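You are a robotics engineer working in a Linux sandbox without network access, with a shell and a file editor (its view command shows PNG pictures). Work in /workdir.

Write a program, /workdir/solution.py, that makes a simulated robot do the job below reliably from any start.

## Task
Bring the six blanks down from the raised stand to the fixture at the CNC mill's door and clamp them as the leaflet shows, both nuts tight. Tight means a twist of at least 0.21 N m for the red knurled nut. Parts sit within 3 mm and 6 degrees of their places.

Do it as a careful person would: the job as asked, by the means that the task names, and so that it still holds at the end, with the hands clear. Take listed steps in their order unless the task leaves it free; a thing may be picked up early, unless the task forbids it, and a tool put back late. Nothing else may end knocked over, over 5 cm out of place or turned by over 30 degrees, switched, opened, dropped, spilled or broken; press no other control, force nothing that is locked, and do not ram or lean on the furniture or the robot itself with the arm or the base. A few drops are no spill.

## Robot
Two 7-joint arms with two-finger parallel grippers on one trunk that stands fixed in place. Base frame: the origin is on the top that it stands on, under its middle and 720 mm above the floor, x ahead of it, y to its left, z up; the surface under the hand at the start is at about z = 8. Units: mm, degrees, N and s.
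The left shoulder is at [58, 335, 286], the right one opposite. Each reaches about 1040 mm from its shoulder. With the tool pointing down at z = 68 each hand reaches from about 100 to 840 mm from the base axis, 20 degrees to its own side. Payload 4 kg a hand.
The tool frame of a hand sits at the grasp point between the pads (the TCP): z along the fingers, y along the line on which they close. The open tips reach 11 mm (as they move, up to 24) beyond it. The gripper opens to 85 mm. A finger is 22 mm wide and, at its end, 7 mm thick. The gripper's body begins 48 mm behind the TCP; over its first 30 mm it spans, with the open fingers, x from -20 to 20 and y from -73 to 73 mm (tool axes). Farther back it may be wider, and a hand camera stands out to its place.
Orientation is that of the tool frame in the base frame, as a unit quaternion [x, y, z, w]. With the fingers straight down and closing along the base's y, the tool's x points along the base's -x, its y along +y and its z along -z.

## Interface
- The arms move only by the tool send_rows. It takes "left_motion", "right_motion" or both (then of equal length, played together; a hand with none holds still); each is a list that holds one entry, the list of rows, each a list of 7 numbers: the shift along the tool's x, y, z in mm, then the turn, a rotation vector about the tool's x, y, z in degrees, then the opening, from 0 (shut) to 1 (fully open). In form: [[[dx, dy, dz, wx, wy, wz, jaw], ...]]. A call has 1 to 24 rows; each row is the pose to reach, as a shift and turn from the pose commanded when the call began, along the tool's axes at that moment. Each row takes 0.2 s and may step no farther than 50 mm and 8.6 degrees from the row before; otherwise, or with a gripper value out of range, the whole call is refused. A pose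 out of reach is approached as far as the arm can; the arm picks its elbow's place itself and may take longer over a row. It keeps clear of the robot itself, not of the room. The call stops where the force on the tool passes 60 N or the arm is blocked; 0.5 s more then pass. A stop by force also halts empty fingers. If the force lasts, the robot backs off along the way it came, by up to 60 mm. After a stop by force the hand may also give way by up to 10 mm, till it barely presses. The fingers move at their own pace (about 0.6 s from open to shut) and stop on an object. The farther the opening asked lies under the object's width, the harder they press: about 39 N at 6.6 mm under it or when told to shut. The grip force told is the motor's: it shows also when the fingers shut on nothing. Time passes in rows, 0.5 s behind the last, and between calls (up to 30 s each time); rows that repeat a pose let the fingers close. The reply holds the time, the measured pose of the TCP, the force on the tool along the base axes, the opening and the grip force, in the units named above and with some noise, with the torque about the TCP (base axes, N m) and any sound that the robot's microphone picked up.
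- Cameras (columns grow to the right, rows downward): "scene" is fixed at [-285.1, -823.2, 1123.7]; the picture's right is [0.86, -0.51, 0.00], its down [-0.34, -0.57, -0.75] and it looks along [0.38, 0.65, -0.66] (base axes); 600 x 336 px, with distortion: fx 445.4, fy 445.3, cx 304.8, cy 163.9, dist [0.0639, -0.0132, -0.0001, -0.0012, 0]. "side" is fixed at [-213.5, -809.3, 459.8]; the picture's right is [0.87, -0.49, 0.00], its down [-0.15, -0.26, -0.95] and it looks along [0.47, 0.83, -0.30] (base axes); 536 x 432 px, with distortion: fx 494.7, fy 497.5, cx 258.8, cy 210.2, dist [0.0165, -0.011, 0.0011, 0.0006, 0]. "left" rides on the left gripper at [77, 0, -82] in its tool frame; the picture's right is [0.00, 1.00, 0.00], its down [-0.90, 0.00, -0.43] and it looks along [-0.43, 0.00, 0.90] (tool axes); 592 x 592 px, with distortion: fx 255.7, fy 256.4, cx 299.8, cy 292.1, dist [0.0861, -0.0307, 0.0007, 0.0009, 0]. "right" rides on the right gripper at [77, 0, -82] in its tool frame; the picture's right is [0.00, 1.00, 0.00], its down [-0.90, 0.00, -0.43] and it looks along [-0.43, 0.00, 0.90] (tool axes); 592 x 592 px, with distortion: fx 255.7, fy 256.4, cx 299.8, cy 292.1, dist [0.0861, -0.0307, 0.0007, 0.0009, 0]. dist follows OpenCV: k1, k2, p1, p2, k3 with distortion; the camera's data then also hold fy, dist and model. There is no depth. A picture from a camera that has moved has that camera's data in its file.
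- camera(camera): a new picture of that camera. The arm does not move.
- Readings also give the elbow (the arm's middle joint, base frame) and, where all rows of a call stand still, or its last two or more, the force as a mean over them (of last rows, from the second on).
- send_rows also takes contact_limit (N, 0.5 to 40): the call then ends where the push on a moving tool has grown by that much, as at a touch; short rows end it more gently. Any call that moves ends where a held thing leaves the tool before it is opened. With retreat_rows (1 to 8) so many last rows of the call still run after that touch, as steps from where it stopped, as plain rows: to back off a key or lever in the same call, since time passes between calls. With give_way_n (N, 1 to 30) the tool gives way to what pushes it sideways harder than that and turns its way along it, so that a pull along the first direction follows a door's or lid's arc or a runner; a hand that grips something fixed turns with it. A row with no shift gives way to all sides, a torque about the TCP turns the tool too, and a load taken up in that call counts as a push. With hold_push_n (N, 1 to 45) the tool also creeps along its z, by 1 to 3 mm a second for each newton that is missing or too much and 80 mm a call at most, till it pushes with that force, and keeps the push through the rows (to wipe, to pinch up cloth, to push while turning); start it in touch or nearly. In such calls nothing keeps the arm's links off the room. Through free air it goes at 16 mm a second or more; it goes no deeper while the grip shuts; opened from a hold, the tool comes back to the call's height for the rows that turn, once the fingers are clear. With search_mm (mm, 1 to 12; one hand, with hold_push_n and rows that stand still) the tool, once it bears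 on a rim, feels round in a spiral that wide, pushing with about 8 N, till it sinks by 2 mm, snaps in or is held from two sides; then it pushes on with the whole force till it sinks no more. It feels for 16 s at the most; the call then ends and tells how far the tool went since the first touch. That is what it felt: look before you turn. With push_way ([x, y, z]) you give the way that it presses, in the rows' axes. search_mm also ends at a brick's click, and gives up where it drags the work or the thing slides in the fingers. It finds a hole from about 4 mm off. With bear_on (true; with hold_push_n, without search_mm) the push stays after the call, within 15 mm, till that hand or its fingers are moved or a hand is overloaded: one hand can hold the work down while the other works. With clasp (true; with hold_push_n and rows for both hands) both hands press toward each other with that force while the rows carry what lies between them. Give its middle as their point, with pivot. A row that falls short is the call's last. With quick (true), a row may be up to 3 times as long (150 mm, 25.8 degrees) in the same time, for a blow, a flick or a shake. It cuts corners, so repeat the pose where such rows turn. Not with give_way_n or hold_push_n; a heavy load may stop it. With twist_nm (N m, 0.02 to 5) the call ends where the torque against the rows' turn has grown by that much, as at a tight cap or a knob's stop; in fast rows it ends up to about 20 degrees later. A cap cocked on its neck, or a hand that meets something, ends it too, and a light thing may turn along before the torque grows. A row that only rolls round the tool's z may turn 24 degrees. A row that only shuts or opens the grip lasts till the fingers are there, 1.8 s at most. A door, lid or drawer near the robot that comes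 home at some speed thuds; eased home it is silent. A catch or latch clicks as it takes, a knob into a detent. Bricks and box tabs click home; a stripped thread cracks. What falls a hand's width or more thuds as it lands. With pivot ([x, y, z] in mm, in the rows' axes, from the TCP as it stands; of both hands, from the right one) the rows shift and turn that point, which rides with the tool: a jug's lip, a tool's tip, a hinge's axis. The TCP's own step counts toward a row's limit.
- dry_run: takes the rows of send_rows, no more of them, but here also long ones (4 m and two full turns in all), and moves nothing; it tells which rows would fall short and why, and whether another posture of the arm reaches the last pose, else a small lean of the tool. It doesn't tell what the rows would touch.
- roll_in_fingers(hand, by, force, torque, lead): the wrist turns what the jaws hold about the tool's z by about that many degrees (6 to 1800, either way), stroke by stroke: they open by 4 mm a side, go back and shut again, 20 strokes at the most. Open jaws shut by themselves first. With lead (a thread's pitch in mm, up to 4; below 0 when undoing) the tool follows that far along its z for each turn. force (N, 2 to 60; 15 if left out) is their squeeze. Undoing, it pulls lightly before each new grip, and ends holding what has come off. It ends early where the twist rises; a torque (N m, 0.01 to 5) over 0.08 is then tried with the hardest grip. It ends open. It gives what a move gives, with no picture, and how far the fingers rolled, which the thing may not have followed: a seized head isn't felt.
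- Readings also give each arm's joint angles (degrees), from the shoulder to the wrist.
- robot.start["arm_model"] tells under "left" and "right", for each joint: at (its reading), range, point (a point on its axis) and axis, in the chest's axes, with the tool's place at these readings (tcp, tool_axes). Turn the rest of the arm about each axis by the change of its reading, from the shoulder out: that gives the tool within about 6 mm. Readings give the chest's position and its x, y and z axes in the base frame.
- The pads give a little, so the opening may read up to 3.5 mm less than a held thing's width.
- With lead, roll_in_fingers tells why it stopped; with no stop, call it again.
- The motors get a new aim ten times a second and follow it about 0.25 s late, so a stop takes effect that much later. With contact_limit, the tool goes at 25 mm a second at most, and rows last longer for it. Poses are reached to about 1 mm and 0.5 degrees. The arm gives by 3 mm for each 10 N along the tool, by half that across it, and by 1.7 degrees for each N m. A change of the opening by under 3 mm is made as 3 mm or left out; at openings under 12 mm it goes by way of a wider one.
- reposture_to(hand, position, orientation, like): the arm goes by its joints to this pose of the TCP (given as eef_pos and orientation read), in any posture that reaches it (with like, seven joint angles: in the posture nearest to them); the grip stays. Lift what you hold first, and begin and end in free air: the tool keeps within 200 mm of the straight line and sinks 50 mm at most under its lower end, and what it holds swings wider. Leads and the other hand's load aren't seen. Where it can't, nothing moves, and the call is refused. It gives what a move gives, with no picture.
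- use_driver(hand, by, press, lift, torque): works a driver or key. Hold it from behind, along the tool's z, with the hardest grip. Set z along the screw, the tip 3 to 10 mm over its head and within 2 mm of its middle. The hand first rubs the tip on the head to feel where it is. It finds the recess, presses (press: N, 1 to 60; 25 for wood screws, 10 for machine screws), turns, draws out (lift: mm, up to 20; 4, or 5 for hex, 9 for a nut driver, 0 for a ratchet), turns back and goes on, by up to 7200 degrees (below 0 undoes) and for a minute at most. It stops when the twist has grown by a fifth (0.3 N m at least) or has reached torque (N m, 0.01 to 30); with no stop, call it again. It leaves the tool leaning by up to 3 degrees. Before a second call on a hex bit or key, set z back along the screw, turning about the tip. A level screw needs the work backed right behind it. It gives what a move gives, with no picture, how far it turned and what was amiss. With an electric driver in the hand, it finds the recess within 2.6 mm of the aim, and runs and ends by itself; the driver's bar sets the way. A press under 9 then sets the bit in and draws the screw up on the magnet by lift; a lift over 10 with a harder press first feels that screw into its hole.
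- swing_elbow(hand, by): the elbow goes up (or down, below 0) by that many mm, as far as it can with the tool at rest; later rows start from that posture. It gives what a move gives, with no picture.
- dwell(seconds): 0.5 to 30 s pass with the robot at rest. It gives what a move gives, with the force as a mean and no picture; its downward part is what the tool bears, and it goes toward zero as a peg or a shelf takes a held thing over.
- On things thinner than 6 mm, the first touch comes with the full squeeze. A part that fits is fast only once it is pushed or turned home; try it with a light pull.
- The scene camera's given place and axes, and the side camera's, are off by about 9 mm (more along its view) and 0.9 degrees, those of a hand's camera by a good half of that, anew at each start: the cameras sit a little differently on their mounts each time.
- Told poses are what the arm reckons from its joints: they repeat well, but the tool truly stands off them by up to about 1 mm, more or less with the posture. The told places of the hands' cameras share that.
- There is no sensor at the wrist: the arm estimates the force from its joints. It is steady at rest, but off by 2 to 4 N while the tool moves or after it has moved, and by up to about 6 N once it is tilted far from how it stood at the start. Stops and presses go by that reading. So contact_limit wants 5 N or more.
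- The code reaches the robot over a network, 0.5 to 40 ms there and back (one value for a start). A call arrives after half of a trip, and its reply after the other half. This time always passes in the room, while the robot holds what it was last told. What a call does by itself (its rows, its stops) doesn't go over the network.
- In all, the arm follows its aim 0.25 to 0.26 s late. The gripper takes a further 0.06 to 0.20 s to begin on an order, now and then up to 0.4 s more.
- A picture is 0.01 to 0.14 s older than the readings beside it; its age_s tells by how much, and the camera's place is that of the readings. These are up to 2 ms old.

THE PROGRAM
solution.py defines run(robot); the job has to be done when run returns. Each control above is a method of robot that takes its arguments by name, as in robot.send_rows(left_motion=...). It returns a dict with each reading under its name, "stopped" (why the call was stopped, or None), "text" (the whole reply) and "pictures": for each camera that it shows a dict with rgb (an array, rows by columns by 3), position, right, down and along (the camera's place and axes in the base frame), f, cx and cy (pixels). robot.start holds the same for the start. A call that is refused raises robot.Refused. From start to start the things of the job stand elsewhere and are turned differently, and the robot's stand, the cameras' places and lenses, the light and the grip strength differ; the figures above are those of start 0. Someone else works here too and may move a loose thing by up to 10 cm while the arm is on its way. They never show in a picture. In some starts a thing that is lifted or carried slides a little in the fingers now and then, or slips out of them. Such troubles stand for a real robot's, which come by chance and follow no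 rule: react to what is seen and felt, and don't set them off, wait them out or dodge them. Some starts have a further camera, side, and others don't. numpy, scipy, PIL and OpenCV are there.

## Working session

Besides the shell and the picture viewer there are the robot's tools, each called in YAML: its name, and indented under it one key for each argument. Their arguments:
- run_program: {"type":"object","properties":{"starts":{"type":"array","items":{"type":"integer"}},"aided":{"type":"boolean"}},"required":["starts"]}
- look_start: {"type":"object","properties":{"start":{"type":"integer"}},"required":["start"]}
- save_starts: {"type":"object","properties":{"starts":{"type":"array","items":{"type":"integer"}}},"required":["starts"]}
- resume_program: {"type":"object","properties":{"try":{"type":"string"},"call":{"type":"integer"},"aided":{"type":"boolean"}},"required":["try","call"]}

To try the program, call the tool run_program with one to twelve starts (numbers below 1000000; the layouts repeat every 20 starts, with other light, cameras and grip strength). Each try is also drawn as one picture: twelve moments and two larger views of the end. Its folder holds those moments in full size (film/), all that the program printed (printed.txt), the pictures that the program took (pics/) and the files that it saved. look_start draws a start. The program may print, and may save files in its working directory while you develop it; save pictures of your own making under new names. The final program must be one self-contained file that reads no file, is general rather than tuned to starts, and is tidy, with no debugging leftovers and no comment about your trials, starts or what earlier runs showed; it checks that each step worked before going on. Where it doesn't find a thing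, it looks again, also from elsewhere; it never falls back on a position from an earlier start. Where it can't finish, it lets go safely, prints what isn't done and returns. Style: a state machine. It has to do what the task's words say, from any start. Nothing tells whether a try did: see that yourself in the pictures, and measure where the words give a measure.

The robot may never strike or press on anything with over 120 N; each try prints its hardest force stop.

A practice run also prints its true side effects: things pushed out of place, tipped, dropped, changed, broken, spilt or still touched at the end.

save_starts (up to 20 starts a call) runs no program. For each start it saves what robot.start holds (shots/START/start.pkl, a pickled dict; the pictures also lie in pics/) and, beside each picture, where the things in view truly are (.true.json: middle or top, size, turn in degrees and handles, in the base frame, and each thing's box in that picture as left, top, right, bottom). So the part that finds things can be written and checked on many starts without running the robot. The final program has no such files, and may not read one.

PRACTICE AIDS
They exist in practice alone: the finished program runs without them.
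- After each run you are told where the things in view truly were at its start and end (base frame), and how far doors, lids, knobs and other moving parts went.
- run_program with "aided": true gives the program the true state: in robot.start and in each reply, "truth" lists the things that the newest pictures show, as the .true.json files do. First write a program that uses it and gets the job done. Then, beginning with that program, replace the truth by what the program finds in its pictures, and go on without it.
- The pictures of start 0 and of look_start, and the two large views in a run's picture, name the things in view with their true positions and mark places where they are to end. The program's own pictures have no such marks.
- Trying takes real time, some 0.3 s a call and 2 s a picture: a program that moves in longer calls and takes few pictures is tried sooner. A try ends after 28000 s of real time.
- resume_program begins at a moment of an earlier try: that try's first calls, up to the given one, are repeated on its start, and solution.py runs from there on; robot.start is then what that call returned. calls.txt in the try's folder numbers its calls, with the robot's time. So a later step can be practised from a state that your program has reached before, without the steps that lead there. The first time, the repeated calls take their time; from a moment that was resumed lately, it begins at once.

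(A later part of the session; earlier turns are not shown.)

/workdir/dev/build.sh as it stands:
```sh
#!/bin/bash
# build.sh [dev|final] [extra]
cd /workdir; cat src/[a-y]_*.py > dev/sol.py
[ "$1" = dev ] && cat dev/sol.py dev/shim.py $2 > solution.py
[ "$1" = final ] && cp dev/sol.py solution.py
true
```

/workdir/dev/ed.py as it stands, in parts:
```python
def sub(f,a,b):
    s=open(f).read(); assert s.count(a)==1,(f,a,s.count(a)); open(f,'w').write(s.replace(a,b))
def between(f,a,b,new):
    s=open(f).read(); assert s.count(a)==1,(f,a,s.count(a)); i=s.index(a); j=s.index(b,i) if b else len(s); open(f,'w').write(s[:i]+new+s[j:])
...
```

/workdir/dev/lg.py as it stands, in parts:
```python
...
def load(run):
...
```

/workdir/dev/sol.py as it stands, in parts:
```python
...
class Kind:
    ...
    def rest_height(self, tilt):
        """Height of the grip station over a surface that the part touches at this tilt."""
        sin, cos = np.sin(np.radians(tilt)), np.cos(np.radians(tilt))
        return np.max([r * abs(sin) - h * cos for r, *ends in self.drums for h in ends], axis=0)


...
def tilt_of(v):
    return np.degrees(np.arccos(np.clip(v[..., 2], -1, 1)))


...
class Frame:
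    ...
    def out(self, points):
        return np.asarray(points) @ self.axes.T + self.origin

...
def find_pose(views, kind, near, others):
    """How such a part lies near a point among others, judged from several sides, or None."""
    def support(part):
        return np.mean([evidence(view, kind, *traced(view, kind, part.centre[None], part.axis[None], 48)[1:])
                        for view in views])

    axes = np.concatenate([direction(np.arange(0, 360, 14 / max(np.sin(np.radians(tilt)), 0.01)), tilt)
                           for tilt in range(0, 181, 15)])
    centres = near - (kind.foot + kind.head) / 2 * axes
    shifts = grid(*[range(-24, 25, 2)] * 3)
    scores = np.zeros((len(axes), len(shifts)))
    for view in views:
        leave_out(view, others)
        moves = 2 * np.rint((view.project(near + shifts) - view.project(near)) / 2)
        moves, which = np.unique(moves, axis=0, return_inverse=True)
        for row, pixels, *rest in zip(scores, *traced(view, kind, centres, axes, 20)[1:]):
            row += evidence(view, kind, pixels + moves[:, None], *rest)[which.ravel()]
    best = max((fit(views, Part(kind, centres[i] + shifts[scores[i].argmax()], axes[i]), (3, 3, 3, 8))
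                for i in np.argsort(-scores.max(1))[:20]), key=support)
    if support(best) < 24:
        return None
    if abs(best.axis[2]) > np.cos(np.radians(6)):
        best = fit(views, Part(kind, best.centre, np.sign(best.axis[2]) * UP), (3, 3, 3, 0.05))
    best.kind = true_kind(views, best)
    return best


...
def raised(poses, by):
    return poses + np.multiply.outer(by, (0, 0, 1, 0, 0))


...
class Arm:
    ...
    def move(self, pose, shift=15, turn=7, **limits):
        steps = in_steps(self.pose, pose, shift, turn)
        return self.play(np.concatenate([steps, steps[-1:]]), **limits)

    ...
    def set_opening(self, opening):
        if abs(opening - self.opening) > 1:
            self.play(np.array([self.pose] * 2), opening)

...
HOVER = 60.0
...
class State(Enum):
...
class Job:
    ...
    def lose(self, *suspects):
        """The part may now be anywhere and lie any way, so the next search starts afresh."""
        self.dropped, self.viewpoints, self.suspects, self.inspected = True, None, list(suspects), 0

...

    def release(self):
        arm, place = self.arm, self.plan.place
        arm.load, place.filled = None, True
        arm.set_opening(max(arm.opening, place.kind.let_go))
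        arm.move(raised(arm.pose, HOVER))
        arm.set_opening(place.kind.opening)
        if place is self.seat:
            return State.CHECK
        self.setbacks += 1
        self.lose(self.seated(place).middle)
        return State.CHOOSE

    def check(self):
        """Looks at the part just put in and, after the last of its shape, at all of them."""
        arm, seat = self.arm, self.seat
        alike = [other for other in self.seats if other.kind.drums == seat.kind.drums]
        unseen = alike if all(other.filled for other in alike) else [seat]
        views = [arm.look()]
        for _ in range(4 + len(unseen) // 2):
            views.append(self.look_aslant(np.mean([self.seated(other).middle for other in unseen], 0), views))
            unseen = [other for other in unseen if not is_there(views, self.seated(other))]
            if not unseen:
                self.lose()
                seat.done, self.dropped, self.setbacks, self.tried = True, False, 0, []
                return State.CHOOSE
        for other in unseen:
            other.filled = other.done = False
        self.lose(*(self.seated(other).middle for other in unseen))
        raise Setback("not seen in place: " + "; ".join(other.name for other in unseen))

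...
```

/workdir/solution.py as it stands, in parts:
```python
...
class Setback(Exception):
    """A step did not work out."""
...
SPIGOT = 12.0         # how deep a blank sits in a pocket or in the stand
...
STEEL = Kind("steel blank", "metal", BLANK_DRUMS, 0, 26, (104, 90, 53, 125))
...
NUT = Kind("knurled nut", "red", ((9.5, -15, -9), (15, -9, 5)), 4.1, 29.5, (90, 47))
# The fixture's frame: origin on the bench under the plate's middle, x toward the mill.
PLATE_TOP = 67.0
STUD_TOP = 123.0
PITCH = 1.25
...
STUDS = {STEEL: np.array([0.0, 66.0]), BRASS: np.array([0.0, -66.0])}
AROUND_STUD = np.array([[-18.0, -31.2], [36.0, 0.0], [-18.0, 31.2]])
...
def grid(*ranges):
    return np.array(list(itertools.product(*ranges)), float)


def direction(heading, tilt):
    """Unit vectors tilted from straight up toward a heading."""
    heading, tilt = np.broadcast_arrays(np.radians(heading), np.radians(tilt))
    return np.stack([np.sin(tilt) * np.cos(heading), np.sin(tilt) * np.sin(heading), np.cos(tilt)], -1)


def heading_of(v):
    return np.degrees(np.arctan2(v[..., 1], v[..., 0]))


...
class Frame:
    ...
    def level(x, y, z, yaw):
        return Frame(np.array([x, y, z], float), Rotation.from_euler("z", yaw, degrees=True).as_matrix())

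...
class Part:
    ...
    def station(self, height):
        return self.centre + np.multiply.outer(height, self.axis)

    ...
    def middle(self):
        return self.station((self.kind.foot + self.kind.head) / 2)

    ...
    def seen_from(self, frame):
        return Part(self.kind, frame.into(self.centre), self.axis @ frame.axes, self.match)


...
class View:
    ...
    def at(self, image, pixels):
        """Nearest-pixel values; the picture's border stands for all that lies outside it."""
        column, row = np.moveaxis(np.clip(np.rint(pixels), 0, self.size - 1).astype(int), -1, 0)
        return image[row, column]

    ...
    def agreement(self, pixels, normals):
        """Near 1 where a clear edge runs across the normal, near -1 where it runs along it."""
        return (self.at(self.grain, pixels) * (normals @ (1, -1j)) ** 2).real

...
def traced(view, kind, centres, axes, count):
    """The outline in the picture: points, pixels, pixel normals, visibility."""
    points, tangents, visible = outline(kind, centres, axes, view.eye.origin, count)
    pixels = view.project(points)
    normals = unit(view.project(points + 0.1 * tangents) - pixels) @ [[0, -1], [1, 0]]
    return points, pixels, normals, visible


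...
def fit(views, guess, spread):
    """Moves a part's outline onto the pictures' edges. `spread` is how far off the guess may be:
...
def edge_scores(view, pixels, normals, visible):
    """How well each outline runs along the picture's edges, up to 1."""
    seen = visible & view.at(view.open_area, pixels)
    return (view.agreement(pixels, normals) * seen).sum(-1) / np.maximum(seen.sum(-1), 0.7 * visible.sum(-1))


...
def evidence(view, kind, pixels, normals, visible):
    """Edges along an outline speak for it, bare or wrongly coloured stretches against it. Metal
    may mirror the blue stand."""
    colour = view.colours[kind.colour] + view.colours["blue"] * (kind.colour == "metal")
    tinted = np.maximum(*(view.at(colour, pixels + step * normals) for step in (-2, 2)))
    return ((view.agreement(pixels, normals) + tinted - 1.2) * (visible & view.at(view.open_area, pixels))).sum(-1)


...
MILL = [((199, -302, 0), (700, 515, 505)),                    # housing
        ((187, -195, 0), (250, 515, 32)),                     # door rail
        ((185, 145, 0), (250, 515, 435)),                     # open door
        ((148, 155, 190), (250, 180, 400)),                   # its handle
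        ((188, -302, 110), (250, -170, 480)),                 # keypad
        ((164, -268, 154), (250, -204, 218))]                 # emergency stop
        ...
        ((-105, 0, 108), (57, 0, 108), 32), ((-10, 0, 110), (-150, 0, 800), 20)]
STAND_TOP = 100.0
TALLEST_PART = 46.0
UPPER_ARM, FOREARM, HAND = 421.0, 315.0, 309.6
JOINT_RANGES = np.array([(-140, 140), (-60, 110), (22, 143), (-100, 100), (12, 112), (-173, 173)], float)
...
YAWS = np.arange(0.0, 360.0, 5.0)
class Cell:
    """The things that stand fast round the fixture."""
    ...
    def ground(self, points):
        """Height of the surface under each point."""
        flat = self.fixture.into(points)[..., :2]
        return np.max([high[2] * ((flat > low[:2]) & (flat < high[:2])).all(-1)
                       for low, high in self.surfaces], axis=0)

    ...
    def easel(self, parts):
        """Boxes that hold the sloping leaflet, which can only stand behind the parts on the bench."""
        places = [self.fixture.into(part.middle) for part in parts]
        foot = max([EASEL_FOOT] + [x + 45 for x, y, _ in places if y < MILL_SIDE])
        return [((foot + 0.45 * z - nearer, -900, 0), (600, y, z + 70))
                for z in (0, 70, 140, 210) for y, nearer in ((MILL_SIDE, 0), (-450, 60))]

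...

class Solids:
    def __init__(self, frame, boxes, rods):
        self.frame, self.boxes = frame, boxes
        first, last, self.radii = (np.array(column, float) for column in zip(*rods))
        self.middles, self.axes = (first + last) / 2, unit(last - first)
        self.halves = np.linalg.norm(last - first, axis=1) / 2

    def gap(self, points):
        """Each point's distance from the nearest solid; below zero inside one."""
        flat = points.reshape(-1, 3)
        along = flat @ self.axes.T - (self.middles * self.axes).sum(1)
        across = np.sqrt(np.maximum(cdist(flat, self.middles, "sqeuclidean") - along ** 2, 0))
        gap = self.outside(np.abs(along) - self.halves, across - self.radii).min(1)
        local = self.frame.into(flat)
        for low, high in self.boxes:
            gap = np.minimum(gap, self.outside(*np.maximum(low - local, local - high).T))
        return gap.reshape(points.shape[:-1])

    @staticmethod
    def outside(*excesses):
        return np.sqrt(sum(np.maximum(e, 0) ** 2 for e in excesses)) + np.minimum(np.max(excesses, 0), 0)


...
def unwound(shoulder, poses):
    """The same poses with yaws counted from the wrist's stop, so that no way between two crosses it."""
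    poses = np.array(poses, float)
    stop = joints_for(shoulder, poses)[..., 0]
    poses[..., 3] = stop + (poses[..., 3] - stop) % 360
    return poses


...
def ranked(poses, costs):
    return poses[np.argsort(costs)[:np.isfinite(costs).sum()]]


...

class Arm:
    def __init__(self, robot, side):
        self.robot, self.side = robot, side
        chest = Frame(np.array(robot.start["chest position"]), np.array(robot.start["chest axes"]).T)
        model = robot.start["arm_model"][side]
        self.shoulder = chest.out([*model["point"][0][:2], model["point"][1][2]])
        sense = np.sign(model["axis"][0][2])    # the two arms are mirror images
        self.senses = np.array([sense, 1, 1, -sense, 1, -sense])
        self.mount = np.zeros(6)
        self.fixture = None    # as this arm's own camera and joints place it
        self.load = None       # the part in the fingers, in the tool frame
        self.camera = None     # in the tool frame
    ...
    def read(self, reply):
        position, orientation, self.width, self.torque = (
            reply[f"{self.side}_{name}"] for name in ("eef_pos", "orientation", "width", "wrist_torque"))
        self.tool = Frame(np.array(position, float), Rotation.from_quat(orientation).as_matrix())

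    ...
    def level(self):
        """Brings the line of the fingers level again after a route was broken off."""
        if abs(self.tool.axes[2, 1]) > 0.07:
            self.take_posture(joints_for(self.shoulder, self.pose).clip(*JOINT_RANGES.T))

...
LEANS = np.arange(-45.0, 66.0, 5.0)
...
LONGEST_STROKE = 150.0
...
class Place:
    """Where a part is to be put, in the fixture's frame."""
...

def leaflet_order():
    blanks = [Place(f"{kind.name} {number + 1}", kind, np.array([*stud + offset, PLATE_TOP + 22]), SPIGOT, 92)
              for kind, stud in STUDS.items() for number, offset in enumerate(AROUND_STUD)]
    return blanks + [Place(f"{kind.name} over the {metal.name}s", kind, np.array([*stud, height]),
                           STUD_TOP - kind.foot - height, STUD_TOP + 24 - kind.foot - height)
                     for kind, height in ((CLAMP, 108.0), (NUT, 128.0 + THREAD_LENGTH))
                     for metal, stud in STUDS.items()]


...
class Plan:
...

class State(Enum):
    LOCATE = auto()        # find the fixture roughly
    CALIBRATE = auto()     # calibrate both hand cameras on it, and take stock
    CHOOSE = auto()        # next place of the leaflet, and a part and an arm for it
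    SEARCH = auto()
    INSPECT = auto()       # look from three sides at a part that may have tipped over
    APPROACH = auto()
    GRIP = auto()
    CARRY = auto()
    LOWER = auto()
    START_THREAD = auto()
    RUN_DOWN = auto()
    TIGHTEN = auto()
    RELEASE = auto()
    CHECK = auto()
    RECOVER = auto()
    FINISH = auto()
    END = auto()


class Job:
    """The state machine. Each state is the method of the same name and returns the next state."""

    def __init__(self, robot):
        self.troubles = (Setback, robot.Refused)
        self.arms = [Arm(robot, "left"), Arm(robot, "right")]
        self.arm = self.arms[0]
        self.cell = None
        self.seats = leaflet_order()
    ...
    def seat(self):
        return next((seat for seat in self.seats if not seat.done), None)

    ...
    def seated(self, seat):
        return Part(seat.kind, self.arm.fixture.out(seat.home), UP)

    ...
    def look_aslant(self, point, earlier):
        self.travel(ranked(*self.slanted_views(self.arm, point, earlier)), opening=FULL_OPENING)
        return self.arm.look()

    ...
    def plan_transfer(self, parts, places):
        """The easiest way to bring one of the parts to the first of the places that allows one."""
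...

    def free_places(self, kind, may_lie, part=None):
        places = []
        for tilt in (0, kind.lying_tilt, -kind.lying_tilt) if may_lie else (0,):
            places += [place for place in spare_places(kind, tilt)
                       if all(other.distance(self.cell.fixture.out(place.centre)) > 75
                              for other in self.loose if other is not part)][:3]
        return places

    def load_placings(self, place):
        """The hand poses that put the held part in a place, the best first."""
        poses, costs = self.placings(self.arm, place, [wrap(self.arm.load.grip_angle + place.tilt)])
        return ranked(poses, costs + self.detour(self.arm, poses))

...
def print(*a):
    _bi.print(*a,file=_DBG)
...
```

```bash
cd /workdir && cat dev/f3.py dev/lg.py dev/ed.py dev/smoke.py
```

```text
# regression of find_pose over all recorded inspections
from lg import *
import sol, sys, os
from multiprocessing import Pool
def cases(kinds=('steel','brass')):
    out=[]
    for d in sorted(glob.glob('../runs/01[69]_*')+glob.glob('../runs/02*')):
        if not os.path.exists(d+'/log.pkl'): continue
        run=d.split('/')[-1]; L=load(run); neg=0
        for i,e in enumerate(L):
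            if 'pose' in e and e['pose'][0][:5] in kinds and e['truth']:
                k=KIND[e['pose'][0][:5]][0]; n=e['pose'][1]
                T=[t for x in L[i-2:i+1] for t in x['truth'] if t['name'][:5] in KIND and KIND[t['name'][:5]][0].drums==k.drums and np.abs(t['centre']-n).max()<26]
                t=T[0] if T else None
                if t is None or t['tilt']<3:
                    neg+=1
                    if neg>5: continue
                out.append((run,i,L[i-2:i+1],k.name,n,t))
    return out
def one(c):
    run,i,es,k,n,t=c; k=KIND[k[:5]][0]; views=[view(e) for e in es]; res=[]
    f=sol.fit
    def fit2(v,g,s):
        p=f(v,g,s); res.append(p); return p
    sol.fit=fit2; o=find_pose(views,k,n,[p for p in tparts(es[-1]) if p.t['tilt']<3 and (t is None or p.t['centre']!=t['centre'])]); sol.fit=f
    def sup(part): return np.mean([evidence(v, k, *traced(v, k, part.centre[None], part.axis[None], 48)[1:])[0] for v in views])
    p=max(res[:20],key=sup)
    return run,i,k.name[:5],t and (t['name'][:5],t['centre'],t['tilt']),round(sup(p)),round(p.match,2),t and np.linalg.norm(p.middle-t['centre']).round(1),round(tilt_of(p.axis)),o and o.kind.name[:5]
if __name__=='__main__':
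    C=cases(*[tuple(sys.argv[1:])][:len(sys.argv)>1]); print(len(C))
    with Pool(2) as P_: R=P_.map(one,C,1)
    print('neg',sorted([r[4] for r in R if r[3] is None])[-12:])
    print('upright',sorted([(r[4],float(r[6])) for r in R if r[3] and r[3][2]<3])[:8],max(r[6] for r in R if r[3] and r[3][2]<3))
    for r in R:
        if (r[3] and r[3][2]>=3) or (r[3] is None and r[-1]): print(*r)
from sol import *
import pickle, glob, time
np.set_printoptions(suppress=True,precision=2,linewidth=200)
KIND={'steel':(STEEL,11),'brass':(BRASS,11),'bell ':(CLAMP,15),'red k':(NUT,5),'knurl':(NUT,5)}
def load(run):
    d=glob.glob(f'../runs/{run}*')[0]
    L=pickle.load(open(d+'/log.pkl','rb'))
    F=sorted((f for f in glob.glob(d+'/pics/*.png') if not f.split('/')[-1].startswith('000')),key=lambda f:int(f.split('/')[-1].split('_')[0]))
    for e,f in zip(L,F): e['file']=f
    cal={}
    for e in L:
        if 'cal' in e: cal[e['side']]=e['cal']
    for e in L: e['C']=cal.get(e['side'])
    return L
def view(e,mount=None):
    p=dict(e['pic']); p['rgb']=cv2.imread(e['file'])[...,::-1]
    return View(p,Frame(*e['tool']),e['width'],e['C'][0] if mount is None else mount)
def tparts(e):
    out=[]
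    for t in e['truth'] or []:
        if t['name'][:5] in KIND:
            k,h=KIND[t['name'][:5]]; p=Part(k,np.array(t['centre'])+h*UP,UP); p.t=t; out.append(p)
    return out
def P(t): return Part(KIND[t[0][:5]][0],*t[1:])
def crop(v,parts,half=None,gamma=None,size=400):
    p=parts[0]
    pts,px,nr,vis=traced(v,p.kind,p.centre[None],p.axis[None],60)
    m=px[0].mean(0); half=half or np.abs(px[0]-m).max()*1.3; sc=size/2/half
    M=np.array([[sc,0,size/2-sc*m[0]],[0,sc,size/2-sc*m[1]]])
    im=cv2.warpAffine(np.clip(v.rgb,0,255).astype(np.uint8)[...,::-1].copy(),M,(size,size),flags=cv2.INTER_CUBIC)
    if p.kind is CLAMP or gamma: im=(255*(im/255.)**(gamma or 0.55)).astype(np.uint8)
    for p,col in zip(parts,[(0,255,0),(0,0,255),(255,0,0)]):
        if getattr(p,'hide',0): continue
        pts,px,nr,vis=traced(v,p.kind,p.centre[None],p.axis[None],40)
        for q,o in zip(px[0][vis[0]],v.at(v.open_area,px[0][vis[0]])):
            q=M@[*q,1]
            if o: cv2.circle(im,(int(round(q[0])),int(round(q[1]))),1,col,-1)
    return im
def sheet(ims,f,cols=4):
    while len(ims)%cols: ims=ims+[ims[0]*0]
    cv2.imwrite(f,np.vstack([np.hstack(ims[i:i+cols]) for i in range(0,len(ims),cols)]))
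def near(e,c): return min(tparts(e),key=lambda p:p.distance(c))
def sub(f,a,b):
    s=open(f).read(); assert s.count(a)==1,(f,a,s.count(a)); open(f,'w').write(s.replace(a,b))
def between(f,a,b,new):
    s=open(f).read(); assert s.count(a)==1,(f,a,s.count(a)); i=s.index(a); j=s.index(b,i) if b else len(s); open(f,'w').write(s[:i]+new+s[j:])
A,V,S,D,J=('/workdir/src/'+n+'.py' for n in ('a_head','b_vision','c_space','d_arm','e_job'))
# runs ../solution.py (with shim) on the mock robot, with blank pictures and mocked perception
import mock, t6, os, sys, numpy as np, pickle
src=open('/workdir/solution.py').read(); os.chdir('/tmp')
import types; M=types.ModuleType('S'); sys.modules['S']=M; exec(compile(src,'S','exec'),M.__dict__)
st=int(sys.argv[1]); os.chdir('/workdir/dev'); m=mock.Mock(st); os.chdir('/tmp')
rep=m.reply
def reply(stop=None):
    r=rep(stop); r['t']=round(m.t,1)
    for k in ('left','right'): r.update({k+'_grip_force':0,k+'_joint angles':np.zeros(7),k+'_elbow':np.zeros(3)})
    return r
m.reply=reply
def camera(camera):
    p=dict(m.start['pictures'][camera]); T=m.tool[camera]; A=T.axes@np.array([[0,1,0],[-.9,0,-.43],[-.43,0,.9]]).T
    p.update(position=T.out([77,0,-82]),right=A[:,0],down=A[:,1],along=A[:,2]); return {'pictures':{camera:p}}
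m.camera=camera
K={k.name:k for k in (M.STEEL,M.BRASS,M.CLAMP,M.NUT)}
cp=lambda p,q:M.Part(K[p.kind.name],p.centre.copy(),p.axis.copy(),q)
M.spot_fixture=lambda v:np.array([*m.cell.fixture.origin,0]); M.calibrate_camera=lambda v:(np.zeros(6),m.cell.fixture); M.spot_stand=lambda *a:m.cell.surfaces[-1]
M.find_parts=lambda v,spots,seats,dr:[cp(p,1) for p in m.parts if (p.is_upright or K[p.kind.name] is dr) and len(spots) and np.linalg.norm(spots[:,:2]-p.centre[:2],axis=1).min()<5]
M.find_held=lambda v,l:l; M.is_there=lambda v,e:True; M.fit=lambda v,p,s:M.Part(p.kind,p.centre,p.axis,.7)
M.find_pose=lambda v,kind,near,o:next((cp(p,.6) for p in m.parts if p.kind.name==kind.name and np.linalg.norm(p.middle-near)<28),None)
M.run(m)
```

```bash
cd /workdir && for s in 20 25 33 34 37; do echo == $s; grep -n -E 'POSE.*m[01]\.|DROP|^[A-Z]+:' runs/020_start$s/debug.txt | cut -c1-170 | head -22; done
```

```text
== 20
57:DROP steel blank 1 3
58:GRIP: test slip
79:  POSE steel blank [202.8 457.6 111. ] steel[203.2 458.2 122.8] tilt0@150 m0.45 <steel err[-0.8  0.2  0.8] t0>
127:DROP steel blank 2 3
128:GRIP: test slip
149:  POSE steel blank [204.4 457.4 111. ] steel[204.9 457.6 123. ] tilt0@142 m0.35 <steel err[-0.1 -0.4  1. ] t0>
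192:DROP steel blank 3 3
193:GRIP: test slip
209:  POSE steel blank [202.8 593.2 111. ] steel[203.3 593.1 122.6] tilt0@171 m0.45 <steel err[0.3 0.1 0.6] t0>
256:DROP brass blank 1 4
257:GRIP: test slip
288:  POSE brass blank [282.3 645.2  15.7] brass[280.7 634.9  21.2] tilt91@-96 m0.56 <brass err[ 1.8 -1.2  1.4] t92>
344:DROP brass blank 2 3
345:GRIP: test slip
371:  POSE brass blank [273.8 456.2 111. ] brass[275.4 455.  122.6] tilt0@164 m0.67 <brass err[ 0.4 -2.   0.6] t0>
472:CHOOSE: no brass blank is in sight and in reach
562:CHOOSE: no brass blank is in sight and in reach
590:  POSE brass blank [280.2 648.1  16.1] brass[279.4 634.9  20.5] tilt92@-96 m0.58 <brass err[ 0.6 -1.1  0.8] t92>
659:CHOOSE: no brass blank is in sight and in reach
== 25
57:DROP steel blank 1 3
58:GRIP: test slip
74:  POSE steel blank [275.4 574.7 111. ] steel[275.4 574.3 122.8] tilt0@166 m0.57 <steel err[-0.6 -0.7  0.8] t0>
121:DROP steel blank 2 3
122:GRIP: test slip
141:  POSE steel blank [356.4 538.3  23. ] steel[356.2 538.9  35. ] tilt0@-109 m0.61 <steel err[-0.8 -0.1  1. ] t0>
240:CHOOSE: no steel blank is in sight and in reach
450:  POSE steel blank [353.6 530.7  25.4] steel[356.8 539.2  34.8] tilt0@-102 m0.33 <steel err[-0.1  0.2  0.8] t0>
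555:CHOOSE: no steel blank is in sight and in reach
591:  POSE steel blank [357.7 538.7  23. ] steel[356.8 539.1  34.6] tilt0@-180 m0.41 <steel err[-0.2  0.1  0.6] t0>
615:  POSE steel blank [441.4 591.2  22.1] steel[444.2 577.1  -4.7] tilt120@-180 m0.41 <steel err[ 96.7  38.1 -22.2] t0>
662:  POSE steel blank [384.8 523.7  23.9] steel[356.6 538.8  34.9] tilt0@-104 m0.60 <steel err[-0.4 -0.2  0.9] t0>
1183:CHOOSE: no steel blank is in sight and in reach
== 33
59:DROP steel blank 1 4
60:GRIP: test slip
92:  POSE steel blank [339.  752.4  16.7] steel[344.5 760.5  17.3] tilt102@49 m0.45 <steel err[-0.6  1.4  1.5] t104>
135:DROP steel blank 2 3
136:GRIP: test slip
152:  POSE steel blank [202.7 559.7 111. ] steel[202.8 559.5 123.4] tilt0@124 m0.66 <steel err[-0.2  1.5  1.4] t0>
255:CHOOSE: no steel blank is in sight and in reach
699:CHOOSE: no steel blank is in sight and in reach
834:  POSE steel blank [269.5 536.9 122.6] steel[274.5 551.5 112.1] tilt30@-80 m0.00 <brass err[-2.5 -0.1 -8.4] t0>
949:  POSE steel blank [340.4 731.4  24.3] steel[353.8 753.9  16.7] tilt105@60 m0.33 <steel err[-1.4  0.7  1.5] t104>
1269:  POSE steel blank [225.  191.3  23.3] steel[214.  168.2 -14.1] tilt168@106 m0.36 <red k err[ -1.3   3.9 -13.4] t0>
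1281:  POSE steel blank [191.  183.9  23.3] steel[209.8 160.4 -12.9] tilt167@-164 m0.42 <red k err[ -3.9  -0.9 -12.2] t0>
1366:CHOOSE: no steel blank is in sight and in reach
== 34
56:DROP steel blank 1 3
57:GRIP: test slip
73:  POSE steel blank [275.5 626.1 111. ] steel[275.9 625.9 122.9] tilt0@-167 m0.74 <steel err[-0.1 -0.1  0.9] t0>
116:DROP steel blank 2 4
117:GRIP: test slip
135:  POSE steel blank [253.2 581.2 117.3] steel[248.7 571.8 116.7] tilt103@-118 m0.59 <steel err[0.7 0.3 1.2] t104>
239:CHOOSE: no steel blank is in sight and in reach
533:  POSE steel blank [252.8 582.8 116.2] steel[248.6 571.9 117. ] tilt104@-118 m0.45 <steel err[0.6 0.3 1.7] t104>
679:CHOOSE: no steel blank is in sight and in reach
719:  POSE steel blank [420.7 525.8  21.9] steel[423.6 538.8  35.9] tilt67@-0 m0.25 <brass err[137.4 -18.2 -79.4] t0>
731:  POSE steel blank [253.6 579.9 118.2] steel[248.3 571.8 116.7] tilt104@-118 m0.66 <steel err[0.4 0.2 1.3] t104>
1083:  POSE steel blank [463.7 -20.2  23.1] steel[487.1 -16.6  19.8] tilt57@-15 m0.28 <bell  err[159.3 -68.2  -6.3] t0>
1169:CHOOSE: no steel blank is in sight and in reach
== 37
58:DROP steel blank 1 3
59:GRIP: test slip
77:  POSE steel blank [367.1 641.6  23. ] steel[366.7 641.2  35. ] tilt0@137 m0.66 <steel err[-0.3  0.2  1. ] t0>
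119:DROP steel blank 2 3
120:GRIP: test slip
136:  POSE steel blank [203.6 558.2 111. ] steel[203.7 557.6 122.4] tilt0@138 m0.75 <steel err[-0.3 -0.4  0.4] t0>
239:CHOOSE: no steel blank is in sight and in reach
324:  POSE steel blank [ 378.3 -315.3   21.8] steel[ 408.2 -326.7   -0. ] tilt74@-7 m0.36 <bell  err[ 142.7 -364.5  -23. ] t0>
475:  POSE steel blank [363.7 627.   25.4] steel[367.  641.3  35.1] tilt0@176 m0.67 <steel err[0.  0.3 1.1] t0>
595:  POSE steel blank [444.  669.6  21. ] steel[431.3 686.   18.8] tilt59@-0 m0.16 <steel err[54.8 45.  -9.8] t0>
610:CHOOSE: no steel blank is in sight and in reach
625:  POSE steel blank [367.  640.2  23. ] steel[366.9 641.1  35.4] tilt0@157 m0.63 <steel err[-0.1  0.1  1.4] t0>
637:  POSE steel blank [392.1 647.2  18. ] steel[366.9 641.1  34.7] tilt0@148 m0.74 <steel err[-0.1  0.1  0.7] t0>
654:  POSE steel blank [443.1 691.3  21.3] steel[426.3 702.1   8.4] tilt64@1 m0.34 <steel err[ 49.4  60.8 -19.4] t0>
740:  POSE steel blank [428.5 662.7  16.1] steel[415.1 641.5  43.8] tilt63@0 m0.34 <steel err[38.3  0.5 15.9] t0>
883:  POSE steel blank [387.3 382.4  32.3] steel[378.7 369.6   3.7] tilt118@-179 m0.48 <steel err[139.4 -46.2 -69.2] t0>
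1067:CHOOSE: no steel blank is in sight and in reach
```

```bash
cd /workdir && bash dev/build.sh none && cd dev && time python f3.py > /tmp/f3_before.txt 2>&1; cat /tmp/f3_before.txt | cut -c1-150
```

```text
117
neg [15, 17, 17, 17, 17, 18, 18, 19, 20, 21, 27, 39]
upright [(59, 0.6), (66, 1.4), (80, 1.6), (81, 1.2), (91, 1.4), (91, 2.0), (92, 1.1), (92, 1.1)] 2.2
016_start26 14 steel ('steel', [296.0, 586.0, 118.0], 104) 35 0.38 1.7 103 steel
016_start28 14 steel ('steel', [223.0, 583.0, 118.0], 104) 37 0.67 2.4 103 steel
016_start28 23 steel None 39 0.35 None 121 steel
016_start28 32 brass ('brass', [280.0, 626.0, 118.0], 103) 69 0.56 2.2 102 brass
016_start28 37 brass ('brass', [280.0, 626.0, 118.0], 103) 60 0.47 2.5 102 brass
016_start28 42 brass ('brass', [224.0, 31.0, 18.0], 104) 76 0.63 1.4 103 brass
016_start33 16 steel ('steel', [207.0, 660.0, 118.0], 104) 36 0.72 1.2 103 steel
016_start33 23 steel None 27 0.31 None 116 steel
016_start33 42 brass ('brass', [208.0, 618.0, 113.0], 91) 72 0.4 2.2 91 brass
019_start48 24 steel ('steel', [283.0, 632.0, 113.0], 91) 55 0.4 1.5 90 steel
019_start48 107 steel ('steel', [283.0, 632.0, 113.0], 91) 62 0.62 1.6 90 steel
020_start20 44 brass ('brass', [280.0, 647.0, 20.0], 92) 57 0.56 2.6 91 brass
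020_start20 92 brass ('brass', [280.0, 647.0, 20.0], 92) 68 0.58 1.5 92 brass
020_start27 50 brass ('brass', [197.0, 582.0, 113.0], 90) 78 0.65 1.1 91 brass
020_start29 17 steel ('steel', [248.0, 584.0, 118.0], 104) 44 0.63 1.1 104 steel
020_start29 22 steel ('steel', [221.0, 100.0, 18.0], 104) 33 0.28 33.6 23 steel
020_start29 99 steel ('steel', [221.0, 100.0, 18.0], 104) 44 0.63 0.5 104 steel
020_start29 104 steel ('steel', [191.0, 56.0, 23.0], 180) 63 0.6 1.5 179 steel
020_start29 201 steel ('steel', [191.0, 56.0, 23.0], 180) 56 0.74 1.2 179 steel
020_start29 206 steel ('steel', [220.0, 100.0, 18.0], 104) 31 0.27 33.4 25 steel
020_start29 299 steel ('steel', [220.0, 100.0, 18.0], 104) 18 0.31 20.8 29 None
020_start33 19 steel ('steel', [338.0, 751.0, 18.0], 104) 26 0.45 2.1 102 steel
020_start33 196 steel ('steel', [350.0, 744.0, 18.0], 104) 31 0.33 2.2 105 steel
020_start34 23 steel ('steel', [253.0, 581.0, 118.0], 104) 49 0.59 1.4 103 steel
020_start34 105 steel ('steel', [253.0, 581.0, 118.0], 104) 43 0.44 1.8 104 steel
020_start34 148 steel ('steel', [253.0, 581.0, 118.0], 104) 41 0.67 1.3 104 steel
real	6m0.760s
user	11m50.038s
sys	0m1.174s
```

```bash
cd /workdir && cp -r src src_020 && cd dev && python - <<'E'
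from ed import *
sub(V,"""    scores = np.zeros((len(axes), len(shifts)))
""","""    over_bench = (centres[:, 2] - kind.rest_height(tilt_of(axes)))[:, None] + shifts[:, 2]
    scores = np.where(over_bench > -4, 0.0, -np.inf)
""")
between(J,"    def release(self):","    def check(self):",'''    def release(self):
        arm, place = self.arm, self.plan.place
        if place is not self.seat:
            self.setbacks += 1
            self.lose(arm.tool.out(arm.load.middle))
        arm.load, place.filled = None, True
        arm.set_opening(max(arm.opening, place.kind.let_go))
        arm.move(raised(arm.pose, HOVER))
        arm.set_opening(place.kind.opening)
        return State.CHECK if place is self.seat else State.CHOOSE

''')
E
cd .. && bash dev/build.sh none && cd dev && sed -i 's/if neg>5: continue/if neg>int(os.environ.get("NEG",5)): continue/' f3.py && time NEG=2 python f3.py > /tmp/f3_after.txt 2>&1; cat /tmp/f3_after.txt | cut -c1-150
```

```text
64
neg [4, 4, 5, 8, 9, 11, 13, 15, 17, 18, 28, 39]
upright [(59, 0.6), (66, 1.4), (80, 1.6), (81, 1.2), (91, 1.4), (92, 1.1), (92, 1.1), (93, 0.5)] 2.0
016_start26 14 steel ('steel', [296.0, 586.0, 118.0], 104) 35 0.38 1.7 103 steel
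016_start28 14 steel ('steel', [223.0, 583.0, 118.0], 104) 37 0.67 2.4 103 steel
016_start28 23 steel None 39 0.39 None 67 steel
016_start28 32 brass ('brass', [280.0, 626.0, 118.0], 103) 69 0.56 2.2 102 brass
016_start28 37 brass ('brass', [280.0, 626.0, 118.0], 103) 60 0.47 2.5 102 brass
016_start28 42 brass ('brass', [224.0, 31.0, 18.0], 104) 76 0.63 1.4 103 brass
016_start33 16 steel ('steel', [207.0, 660.0, 118.0], 104) 36 0.72 1.2 103 steel
016_start33 23 steel None 28 0.33 None 65 steel
016_start33 42 brass ('brass', [208.0, 618.0, 113.0], 91) 72 0.4 2.2 91 brass
019_start48 24 steel ('steel', [283.0, 632.0, 113.0], 91) 55 0.4 1.5 90 steel
019_start48 107 steel ('steel', [283.0, 632.0, 113.0], 91) 62 0.62 1.6 90 steel
020_start20 44 brass ('brass', [280.0, 647.0, 20.0], 92) 57 0.56 2.6 91 brass
020_start20 92 brass ('brass', [280.0, 647.0, 20.0], 92) 68 0.58 1.5 92 brass
020_start27 50 brass ('brass', [197.0, 582.0, 113.0], 90) 78 0.65 1.1 91 brass
020_start29 17 steel ('steel', [248.0, 584.0, 118.0], 104) 44 0.63 1.1 104 steel
020_start29 22 steel ('steel', [221.0, 100.0, 18.0], 104) 48 0.58 1.0 104 steel
020_start29 99 steel ('steel', [221.0, 100.0, 18.0], 104) 44 0.65 0.6 104 steel
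020_start29 104 steel ('steel', [191.0, 56.0, 23.0], 180) 63 0.6 1.5 179 steel
020_start29 201 steel ('steel', [191.0, 56.0, 23.0], 180) 56 0.74 1.2 179 steel
020_start29 206 steel ('steel', [220.0, 100.0, 18.0], 104) 47 0.55 1.0 104 steel
020_start29 299 steel ('steel', [220.0, 100.0, 18.0], 104) 35 0.46 0.9 100 steel
020_start33 19 steel ('steel', [338.0, 751.0, 18.0], 104) 26 0.45 2.1 102 steel
020_start33 196 steel ('steel', [350.0, 744.0, 18.0], 104) 31 0.33 2.2 105 steel
020_start34 23 steel ('steel', [253.0, 581.0, 118.0], 104) 49 0.59 1.4 103 steel
020_start34 105 steel ('steel', [253.0, 581.0, 118.0], 104) 43 0.44 1.8 104 steel
020_start34 148 steel ('steel', [253.0, 581.0, 118.0], 104) 41 0.67 1.3 104 steel
real	3m21.688s
user	6m36.427s
sys	0m0.668s
```

```bash
cd /workdir && bash dev/build.sh final && awk 'length>108{print FILENAME": "FNR": "length": "$0}' solution.py; python -m pyflakes solution.py 2>&1 | head; python - <<'E'
import ast,re,collections
s=open('solution.py').read(); t=ast.parse(s)
names=set()
for n in ast.walk(t):
    if isinstance(n,(ast.FunctionDef,ast.ClassDef)): names.add(n.name)
    if isinstance(n,ast.Name) and isinstance(n.ctx,ast.Store): names.add(n.id)
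    if isinstance(n,ast.Attribute) and isinstance(n.ctx,ast.Store): names.add(n.attr)
    if isinstance(n,ast.alias): names.add((n.asname or n.name).split('.')[-1])
    if isinstance(n,ast.arg): names.add(n.arg)
print([n for n in names if len(re.findall(r'\b'+n+r'\b',s))<2])
# unused locals / args
for f in ast.walk(t):
    if isinstance(f,ast.FunctionDef):
        st={n.id for n in ast.walk(f) if isinstance(n,ast.Name) and isinstance(n.ctx,ast.Store)}|{a.arg for a in f.args.args}
        ld={n.id for n in ast.walk(f) if isinstance(n,ast.Name) and isinstance(n.ctx,ast.Load)}
        u=st-ld-{'_','self'}
        if u: print(f.name,u)
E
grep -n -i -E 'start [0-9]|trial|earlier|debug|test|truth|open\(' solution.py
```

```text
solution.py: 345: 109:     top = view.eye.origin + (np.array([middle.real, middle.imag, PLATE_TOP]) - view.eye.origin) / abs(factor)
solution.py: 531: 109:     return (view.agreement(pixels, normals) * seen).sum(-1) / np.maximum(seen.sum(-1), 0.7 * visible.sum(-1))
solution.py: 602: 115:     return ((view.agreement(pixels, normals) + tinted - 1.2) * (visible & view.at(view.open_area, pixels))).sum(-1)
solution.py: 608: 109:         return np.mean([evidence(view, kind, *traced(view, kind, part.centre[None], part.axis[None], 48)[1:])
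solution.py: 641: 111:     kept, moved = (fit([view], Part(load.kind, centres[i], axes[i]), (1.5, 1.5, 1.5, 0.4)).seen_from(view.tool)
solution.py: 728: 114:         return Solids(self.fixture, np.concatenate([surfaces, MILL, self.easel(parts)]), self.rods + drums + rods)
solution.py: 764: 110:         spheres += [(*load.station(h), r) for r, *ends in load.kind.drums for h in ends if h > load.kind.foot]
solution.py: 773: 109:     bend = np.arccos(np.clip((span ** 2 - UPPER_ARM ** 2 - FOREARM ** 2) / (2 * UPPER_ARM * FOREARM), -1, 1))
solution.py: 776: 110:     forearm = np.stack([direction(swing, lower + 90), direction(swing + 90, 90), direction(swing, lower)], -2)
solution.py: 872: 111:         """Postures that a route may pass: over and beside its ends, with the arm tucked in, and near these."""
solution.py: 1081: 110:     blanks = [Place(f"{kind.name} {number + 1}", kind, np.array([*stud + offset, PLATE_TOP + 22]), SPIGOT, 92)
solution.py: 1093: 109:     return [Place("the bench", kind, np.array([*spot, kind.rest_height(tilt)]), tilt=tilt) for spot in spots]
solution.py: 1289: 111:         return np.column_stack([fixture.out(poses[:, :3]), poses[:, 3:] + (heading_of(fixture.axes[:, 0]), 0)])
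solution.py: 1295: 110:         yaws = YAWS[::2] if part.is_upright else heading_of(part.axis) + np.array([0, 180, -12, 12, 168, 192])
solution.py: 1337: 117:                 plans.append(Plan(costs.min() + 0.5 * (arm is not self.arm), arm, part, ranked(picks, costs), place))
solution.py: 1363: 113:         merits = (np.minimum(room, LONGEST_STROKE) + room / 100) * (1 - poses[:, 4] / 50) + 5 * (arm is self.arm)
solution.py: 1388: 109:                 self.cell = Cell(Frame.level(*rough[:2], 0, rough[3]), [each.shoulder for each in self.arms])
solution.py: 1421: 110:         astray = [part for part in parts if not part.is_upright or self.cell.ground(part.middle) == PLATE_TOP]
solution.py: 1422: 110:         for group in [[part] for part in astray] + [parts] + [[part] for part in parts if part not in astray]:
solution.py: 1587: 110:             views.append(self.look_aslant(np.mean([self.seated(other).middle for other in unseen], 0), views))
solution.py: 1621: 110:         self.plan.place = next((place for place in places if len(self.load_placings(place))), self.plan.place)
python3.13: No module named pyflakes
['tighten', 'finish', 'carry', 'run_down', 'recover', 'check', 'start_thread', 'locate', 'choose', 'approach', 'inspect', 'release']
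find_pose {'row'}
1263:    def slanted_views(self, arm, point, earlier=()):
1278:        for view in earlier:
1282:    def look_aslant(self, point, earlier):
1283:        self.travel(ranked(*self.slanted_views(self.arm, point, earlier)), opening=FULL_OPENING)
```

```bash
cd /workdir/dev && python - <<'E'
from ed import *
import re
s=open(A).read().rstrip()+"\n"; open(A,'w').write(s)
sub(S,"STAND_TOP = 100.0\n","")
sub(A,"PLATE_TOP = 67.0\n","STAND_TOP = 100.0\nPLATE_TOP = 67.0\n")
sub(V,"""    top = view.eye.origin + (np.array([middle.real, middle.imag, PLATE_TOP]) - view.eye.origin) / abs(factor)
""","""    sight = np.array([middle.real, middle.imag, PLATE_TOP]) - view.eye.origin
    top = view.eye.origin + sight / abs(factor)
""")
sub(V,"""    return (view.agreement(pixels, normals) * seen).sum(-1) / np.maximum(seen.sum(-1), 0.7 * visible.sum(-1))
""","""    length = np.maximum(seen.sum(-1), 0.7 * visible.sum(-1))
    return (view.agreement(pixels, normals) * seen).sum(-1) / length
""")
sub(V,"""    return ((view.agreement(pixels, normals) + tinted - 1.2) * (visible & view.at(view.open_area, pixels))).sum(-1)
""","""    seen = visible & view.at(view.open_area, pixels)
    return ((view.agreement(pixels, normals) + tinted - 1.2) * seen).sum(-1)
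""")
sub(V,"""        return np.mean([evidence(view, kind, *traced(view, kind, part.centre[None], part.axis[None], 48)[1:])
                        for view in views])
""","""        pose = part.centre[None], part.axis[None]
        return np.mean([evidence(view, kind, *traced(view, kind, *pose, 48)[1:]) for view in views])
""")
sub(V,"""    kept, moved = (fit([view], Part(load.kind, centres[i], axes[i]), (1.5, 1.5, 1.5, 0.4)).seen_from(view.tool)
                   for i in (oddness.argmin(), (scores - oddness / 150).argmax()))
    best = moved if moved.match > kept.match + 0.08 else kept
""","""    kept, moved = (fit([view], Part(load.kind, centres[i], axes[i]), (1.5, 1.5, 1.5, 0.4))
                   for i in (oddness.argmin(), (scores - oddness / 150).argmax()))
    best = (moved if moved.match > kept.match + 0.08 else kept).seen_from(view.tool)
""")
sub(S,"""        return Solids(self.fixture, np.concatenate([surfaces, MILL, self.easel(parts)]), self.rods + drums + rods)
""","""        boxes = np.concatenate([surfaces, MILL, self.easel(parts)])
        return Solids(self.fixture, boxes, self.rods + drums + rods)
""")
sub(S,"""        spheres += [(*load.station(h), r) for r, *ends in load.kind.drums for h in ends if h > load.kind.foot]
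""","""        spheres += [(*load.station(h), r)
                    for r, *ends in load.kind.drums for h in ends if h > load.kind.foot]
""")
sub(S,"""    bend = np.arccos(np.clip((span ** 2 - UPPER_ARM ** 2 - FOREARM ** 2) / (2 * UPPER_ARM * FOREARM), -1, 1))
""","""    straightness = (span ** 2 - UPPER_ARM ** 2 - FOREARM ** 2) / (2 * UPPER_ARM * FOREARM)
    bend = np.arccos(np.clip(straightness, -1, 1))
""")
sub(S,"""    forearm = np.stack([direction(swing, lower + 90), direction(swing + 90, 90), direction(swing, lower)], -2)
    hand = forearm @ axes
""","""    forearm = [direction(swing, lower + 90), direction(swing + 90, 90), direction(swing, lower)]
    hand = np.stack(forearm, -2) @ axes
""")
sub(S,'''"""Postures that a route may pass: over and beside its ends, with the arm tucked in, and near these."""''',
'''"""Postures that a route may pass: over and beside its ends, tucked in, and near these."""''')
sub(S,"""class Solids:
""",'''class Solids:
    """Boxes in a given frame and rods in the base frame."""

''')
sub(D,"""class Arm:
""",'''class Arm:
    """Moves one arm and keeps its last readings. A move that goes wrong raises a Setback."""

''')
sub(J,'''def leaflet_order():
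    blanks = [Place(f"{kind.name} {number + 1}", kind, np.array([*stud + offset, PLATE_TOP + 22]), SPIGOT, 92)
              for kind, stud in STUDS.items() for number, offset in enumerate(AROUND_STUD)]
''','''def leaflet_order():
    """The seats in the fixture, in the order in which they are filled."""
    in_pocket = PLATE_TOP - SPIGOT - STEEL.foot
    blanks = [Place(f"{kind.name} {number}", kind, np.array([*stud + offset, in_pocket]), SPIGOT, 92)
              for kind, stud in STUDS.items() for number, offset in enumerate(AROUND_STUD, 1)]
''')
sub(J,"""    return [Place("the bench", kind, np.array([*spot, kind.rest_height(tilt)]), tilt=tilt) for spot in spots]
""","""    height = kind.rest_height(tilt)
    return [Place("the bench", kind, np.array([*spot, height]), tilt=tilt) for spot in spots]
""")
sub(J,"""        return np.column_stack([fixture.out(poses[:, :3]), poses[:, 3:] + (heading_of(fixture.axes[:, 0]), 0)])
""","""        poses[:, :3] = fixture.out(poses[:, :3])
        poses[:, 3] += heading_of(fixture.axes[:, 0])
        return poses
""")
sub(J,"""        yaws = YAWS[::2] if part.is_upright else heading_of(part.axis) + np.array([0, 180, -12, 12, 168, 192])
        poses = grid([0], [0], [0] if part.is_upright else (0, 5, 10), yaws, LEANS) + (*part.centre, 0, 0)
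        poses = unwound(arm.shoulder, poses)
""","""        if part.is_upright:
            heights, yaws = [0], YAWS[::2]
        else:
            heights, yaws = (0, 5, 10), heading_of(part.axis) + np.array([0, 180, -12, 12, 168, 192])
        poses = unwound(arm.shoulder, grid([0], [0], heights, yaws, LEANS) + (*part.centre, 0, 0))
""")
sub(J,"""                plans.append(Plan(costs.min() + 0.5 * (arm is not self.arm), arm, part, ranked(picks, costs), place))
""","""                costs += 0.5 * (arm is not self.arm)
                plans.append(Plan(costs.min(), arm, part, ranked(picks, costs), place))
""")
sub(J,"""        merits = (np.minimum(room, LONGEST_STROKE) + room / 100) * (1 - poses[:, 4] / 50) + 5 * (arm is self.arm)
""","""        merits = (np.minimum(room, LONGEST_STROKE) + room / 100) * (1 - poses[:, 4] / 50)
        merits += 5 * (arm is self.arm)
""")
sub(J,"""                self.cell = Cell(Frame.level(*rough[:2], 0, rough[3]), [each.shoulder for each in self.arms])
""","""                x, y, _, yaw = rough
                self.cell = Cell(Frame.level(x, y, 0, yaw), [each.shoulder for each in self.arms])
""")
sub(J,"""        astray = [part for part in parts if not part.is_upright or self.cell.ground(part.middle) == PLATE_TOP]
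        for group in [[part] for part in astray] + [parts] + [[part] for part in parts if part not in astray]:
            places = [seat]
            if len(group) == 1:
                places += self.free_places(seat.kind, not group[0].is_upright, group[0])
                if seat.kind is NUT and not group[0].is_upright:
                    places.remove(seat)    # a hand that leans so far has no room to start the thread
            self.plan = self.plan_transfer(group, places)
            if self.plan:
                return State.APPROACH
""","""        self.plan = self.plan_for_seat(parts)
        if self.plan:
            return State.APPROACH
""")
sub(J,"""    def free_places(self, kind, may_lie, part=None):
""",'''    def plan_for_seat(self, parts):
        """Parts that have gone astray come first. One that can't go straight to the next seat goes
        by way of the bench."""
        astray = [part for part in parts
                  if not part.is_upright or self.cell.ground(part.middle) == PLATE_TOP]
        orderly = [part for part in parts if part not in astray]
        for group in [[part] for part in astray] + [parts] + [[part] for part in orderly]:
            places = [self.seat]
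            if len(group) == 1:
                part, = group
                if part.kind is NUT and not part.is_upright:
                    places = []    # a hand that leans so far has no room to start the thread
                places += self.free_places(part.kind, not part.is_upright, part)
            plan = self.plan_transfer(group, places)
            if plan:
                return plan
        return None

    def free_places(self, kind, may_lie, part=None):
''')
sub(J,"""            views.append(self.look_aslant(np.mean([self.seated(other).middle for other in unseen], 0), views))
""","""            middle = np.mean([self.seated(other).middle for other in unseen], 0)
            views.append(self.look_aslant(middle, views))
""")
sub(J,"""        self.plan.place = next((place for place in places if len(self.load_placings(place))), self.plan.place)
""","""        in_reach = (place for place in places if len(self.load_placings(place)))
        self.plan.place = next(in_reach, self.plan.place)
""")
between(J,"class State(Enum):","class Job:",'''class State(Enum):
    LOCATE = auto()        # find the fixture roughly
    CALIBRATE = auto()     # calibrate both hand cameras on it, and take stock
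    CHOOSE = auto()        # the leaflet's next seat, and a part and an arm for it
    SEARCH = auto()        # look for a missing part from one more viewpoint
    INSPECT = auto()       # look from three sides at a part that may have tipped over
    APPROACH = auto()      # hover over the part and see that it is still there
    GRIP = auto()          # take it and lift it
    CARRY = auto()         # bring it over its place
    LOWER = auto()         # see how it sits in the fingers, and feel it home
    START_THREAD = auto()  # turn a nut on, and try it with a light pull
    RUN_DOWN = auto()      # turn the nut stroke by stroke till it resists
    TIGHTEN = auto()       # twist it home and measure what it bears
    RELEASE = auto()       # let go and lift the hand clear
    CHECK = auto()         # see from two sides that the part is in its seat
    RECOVER = auto()       # after a setback: get clear and see what is left in the hand
    FINISH = auto()        # put down what is held, park the arms and report
    END = auto()


''')
E
cd .. && bash dev/build.sh final && awk 'length>108{print FILENAME": "FNR": "length": "$0}' solution.py; awk 'length>100' solution.py | wc -l; grep -n -B3 -A3 '^# Vision' solution.py; cd dev; for l in 0 5 9; do python smoke.py $l | tail -4; done
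```

```text
56
191-
192-
193-# ---------------------------------------------------------------------------------------------
194:# Vision
195-# ---------------------------------------------------------------------------------------------
196-
197-SIDEWAYS = (5, 5, 0.1, 0.05)    # a spread for `fit` that leaves height and tilt as they are
The knurled nut over the steel blanks bears 0.30 N m.
The knurled nut over the brass blanks bears 0.30 N m.
The fixture is loaded and both nuts are tight.
The knurled nut over the steel blanks bears 0.30 N m.
The knurled nut over the brass blanks bears 0.30 N m.
The fixture is loaded and both nuts are tight.
The knurled nut over the steel blanks bears 0.30 N m.
The knurled nut over the brass blanks bears 0.30 N m.
The fixture is loaded and both nuts are tight.
```

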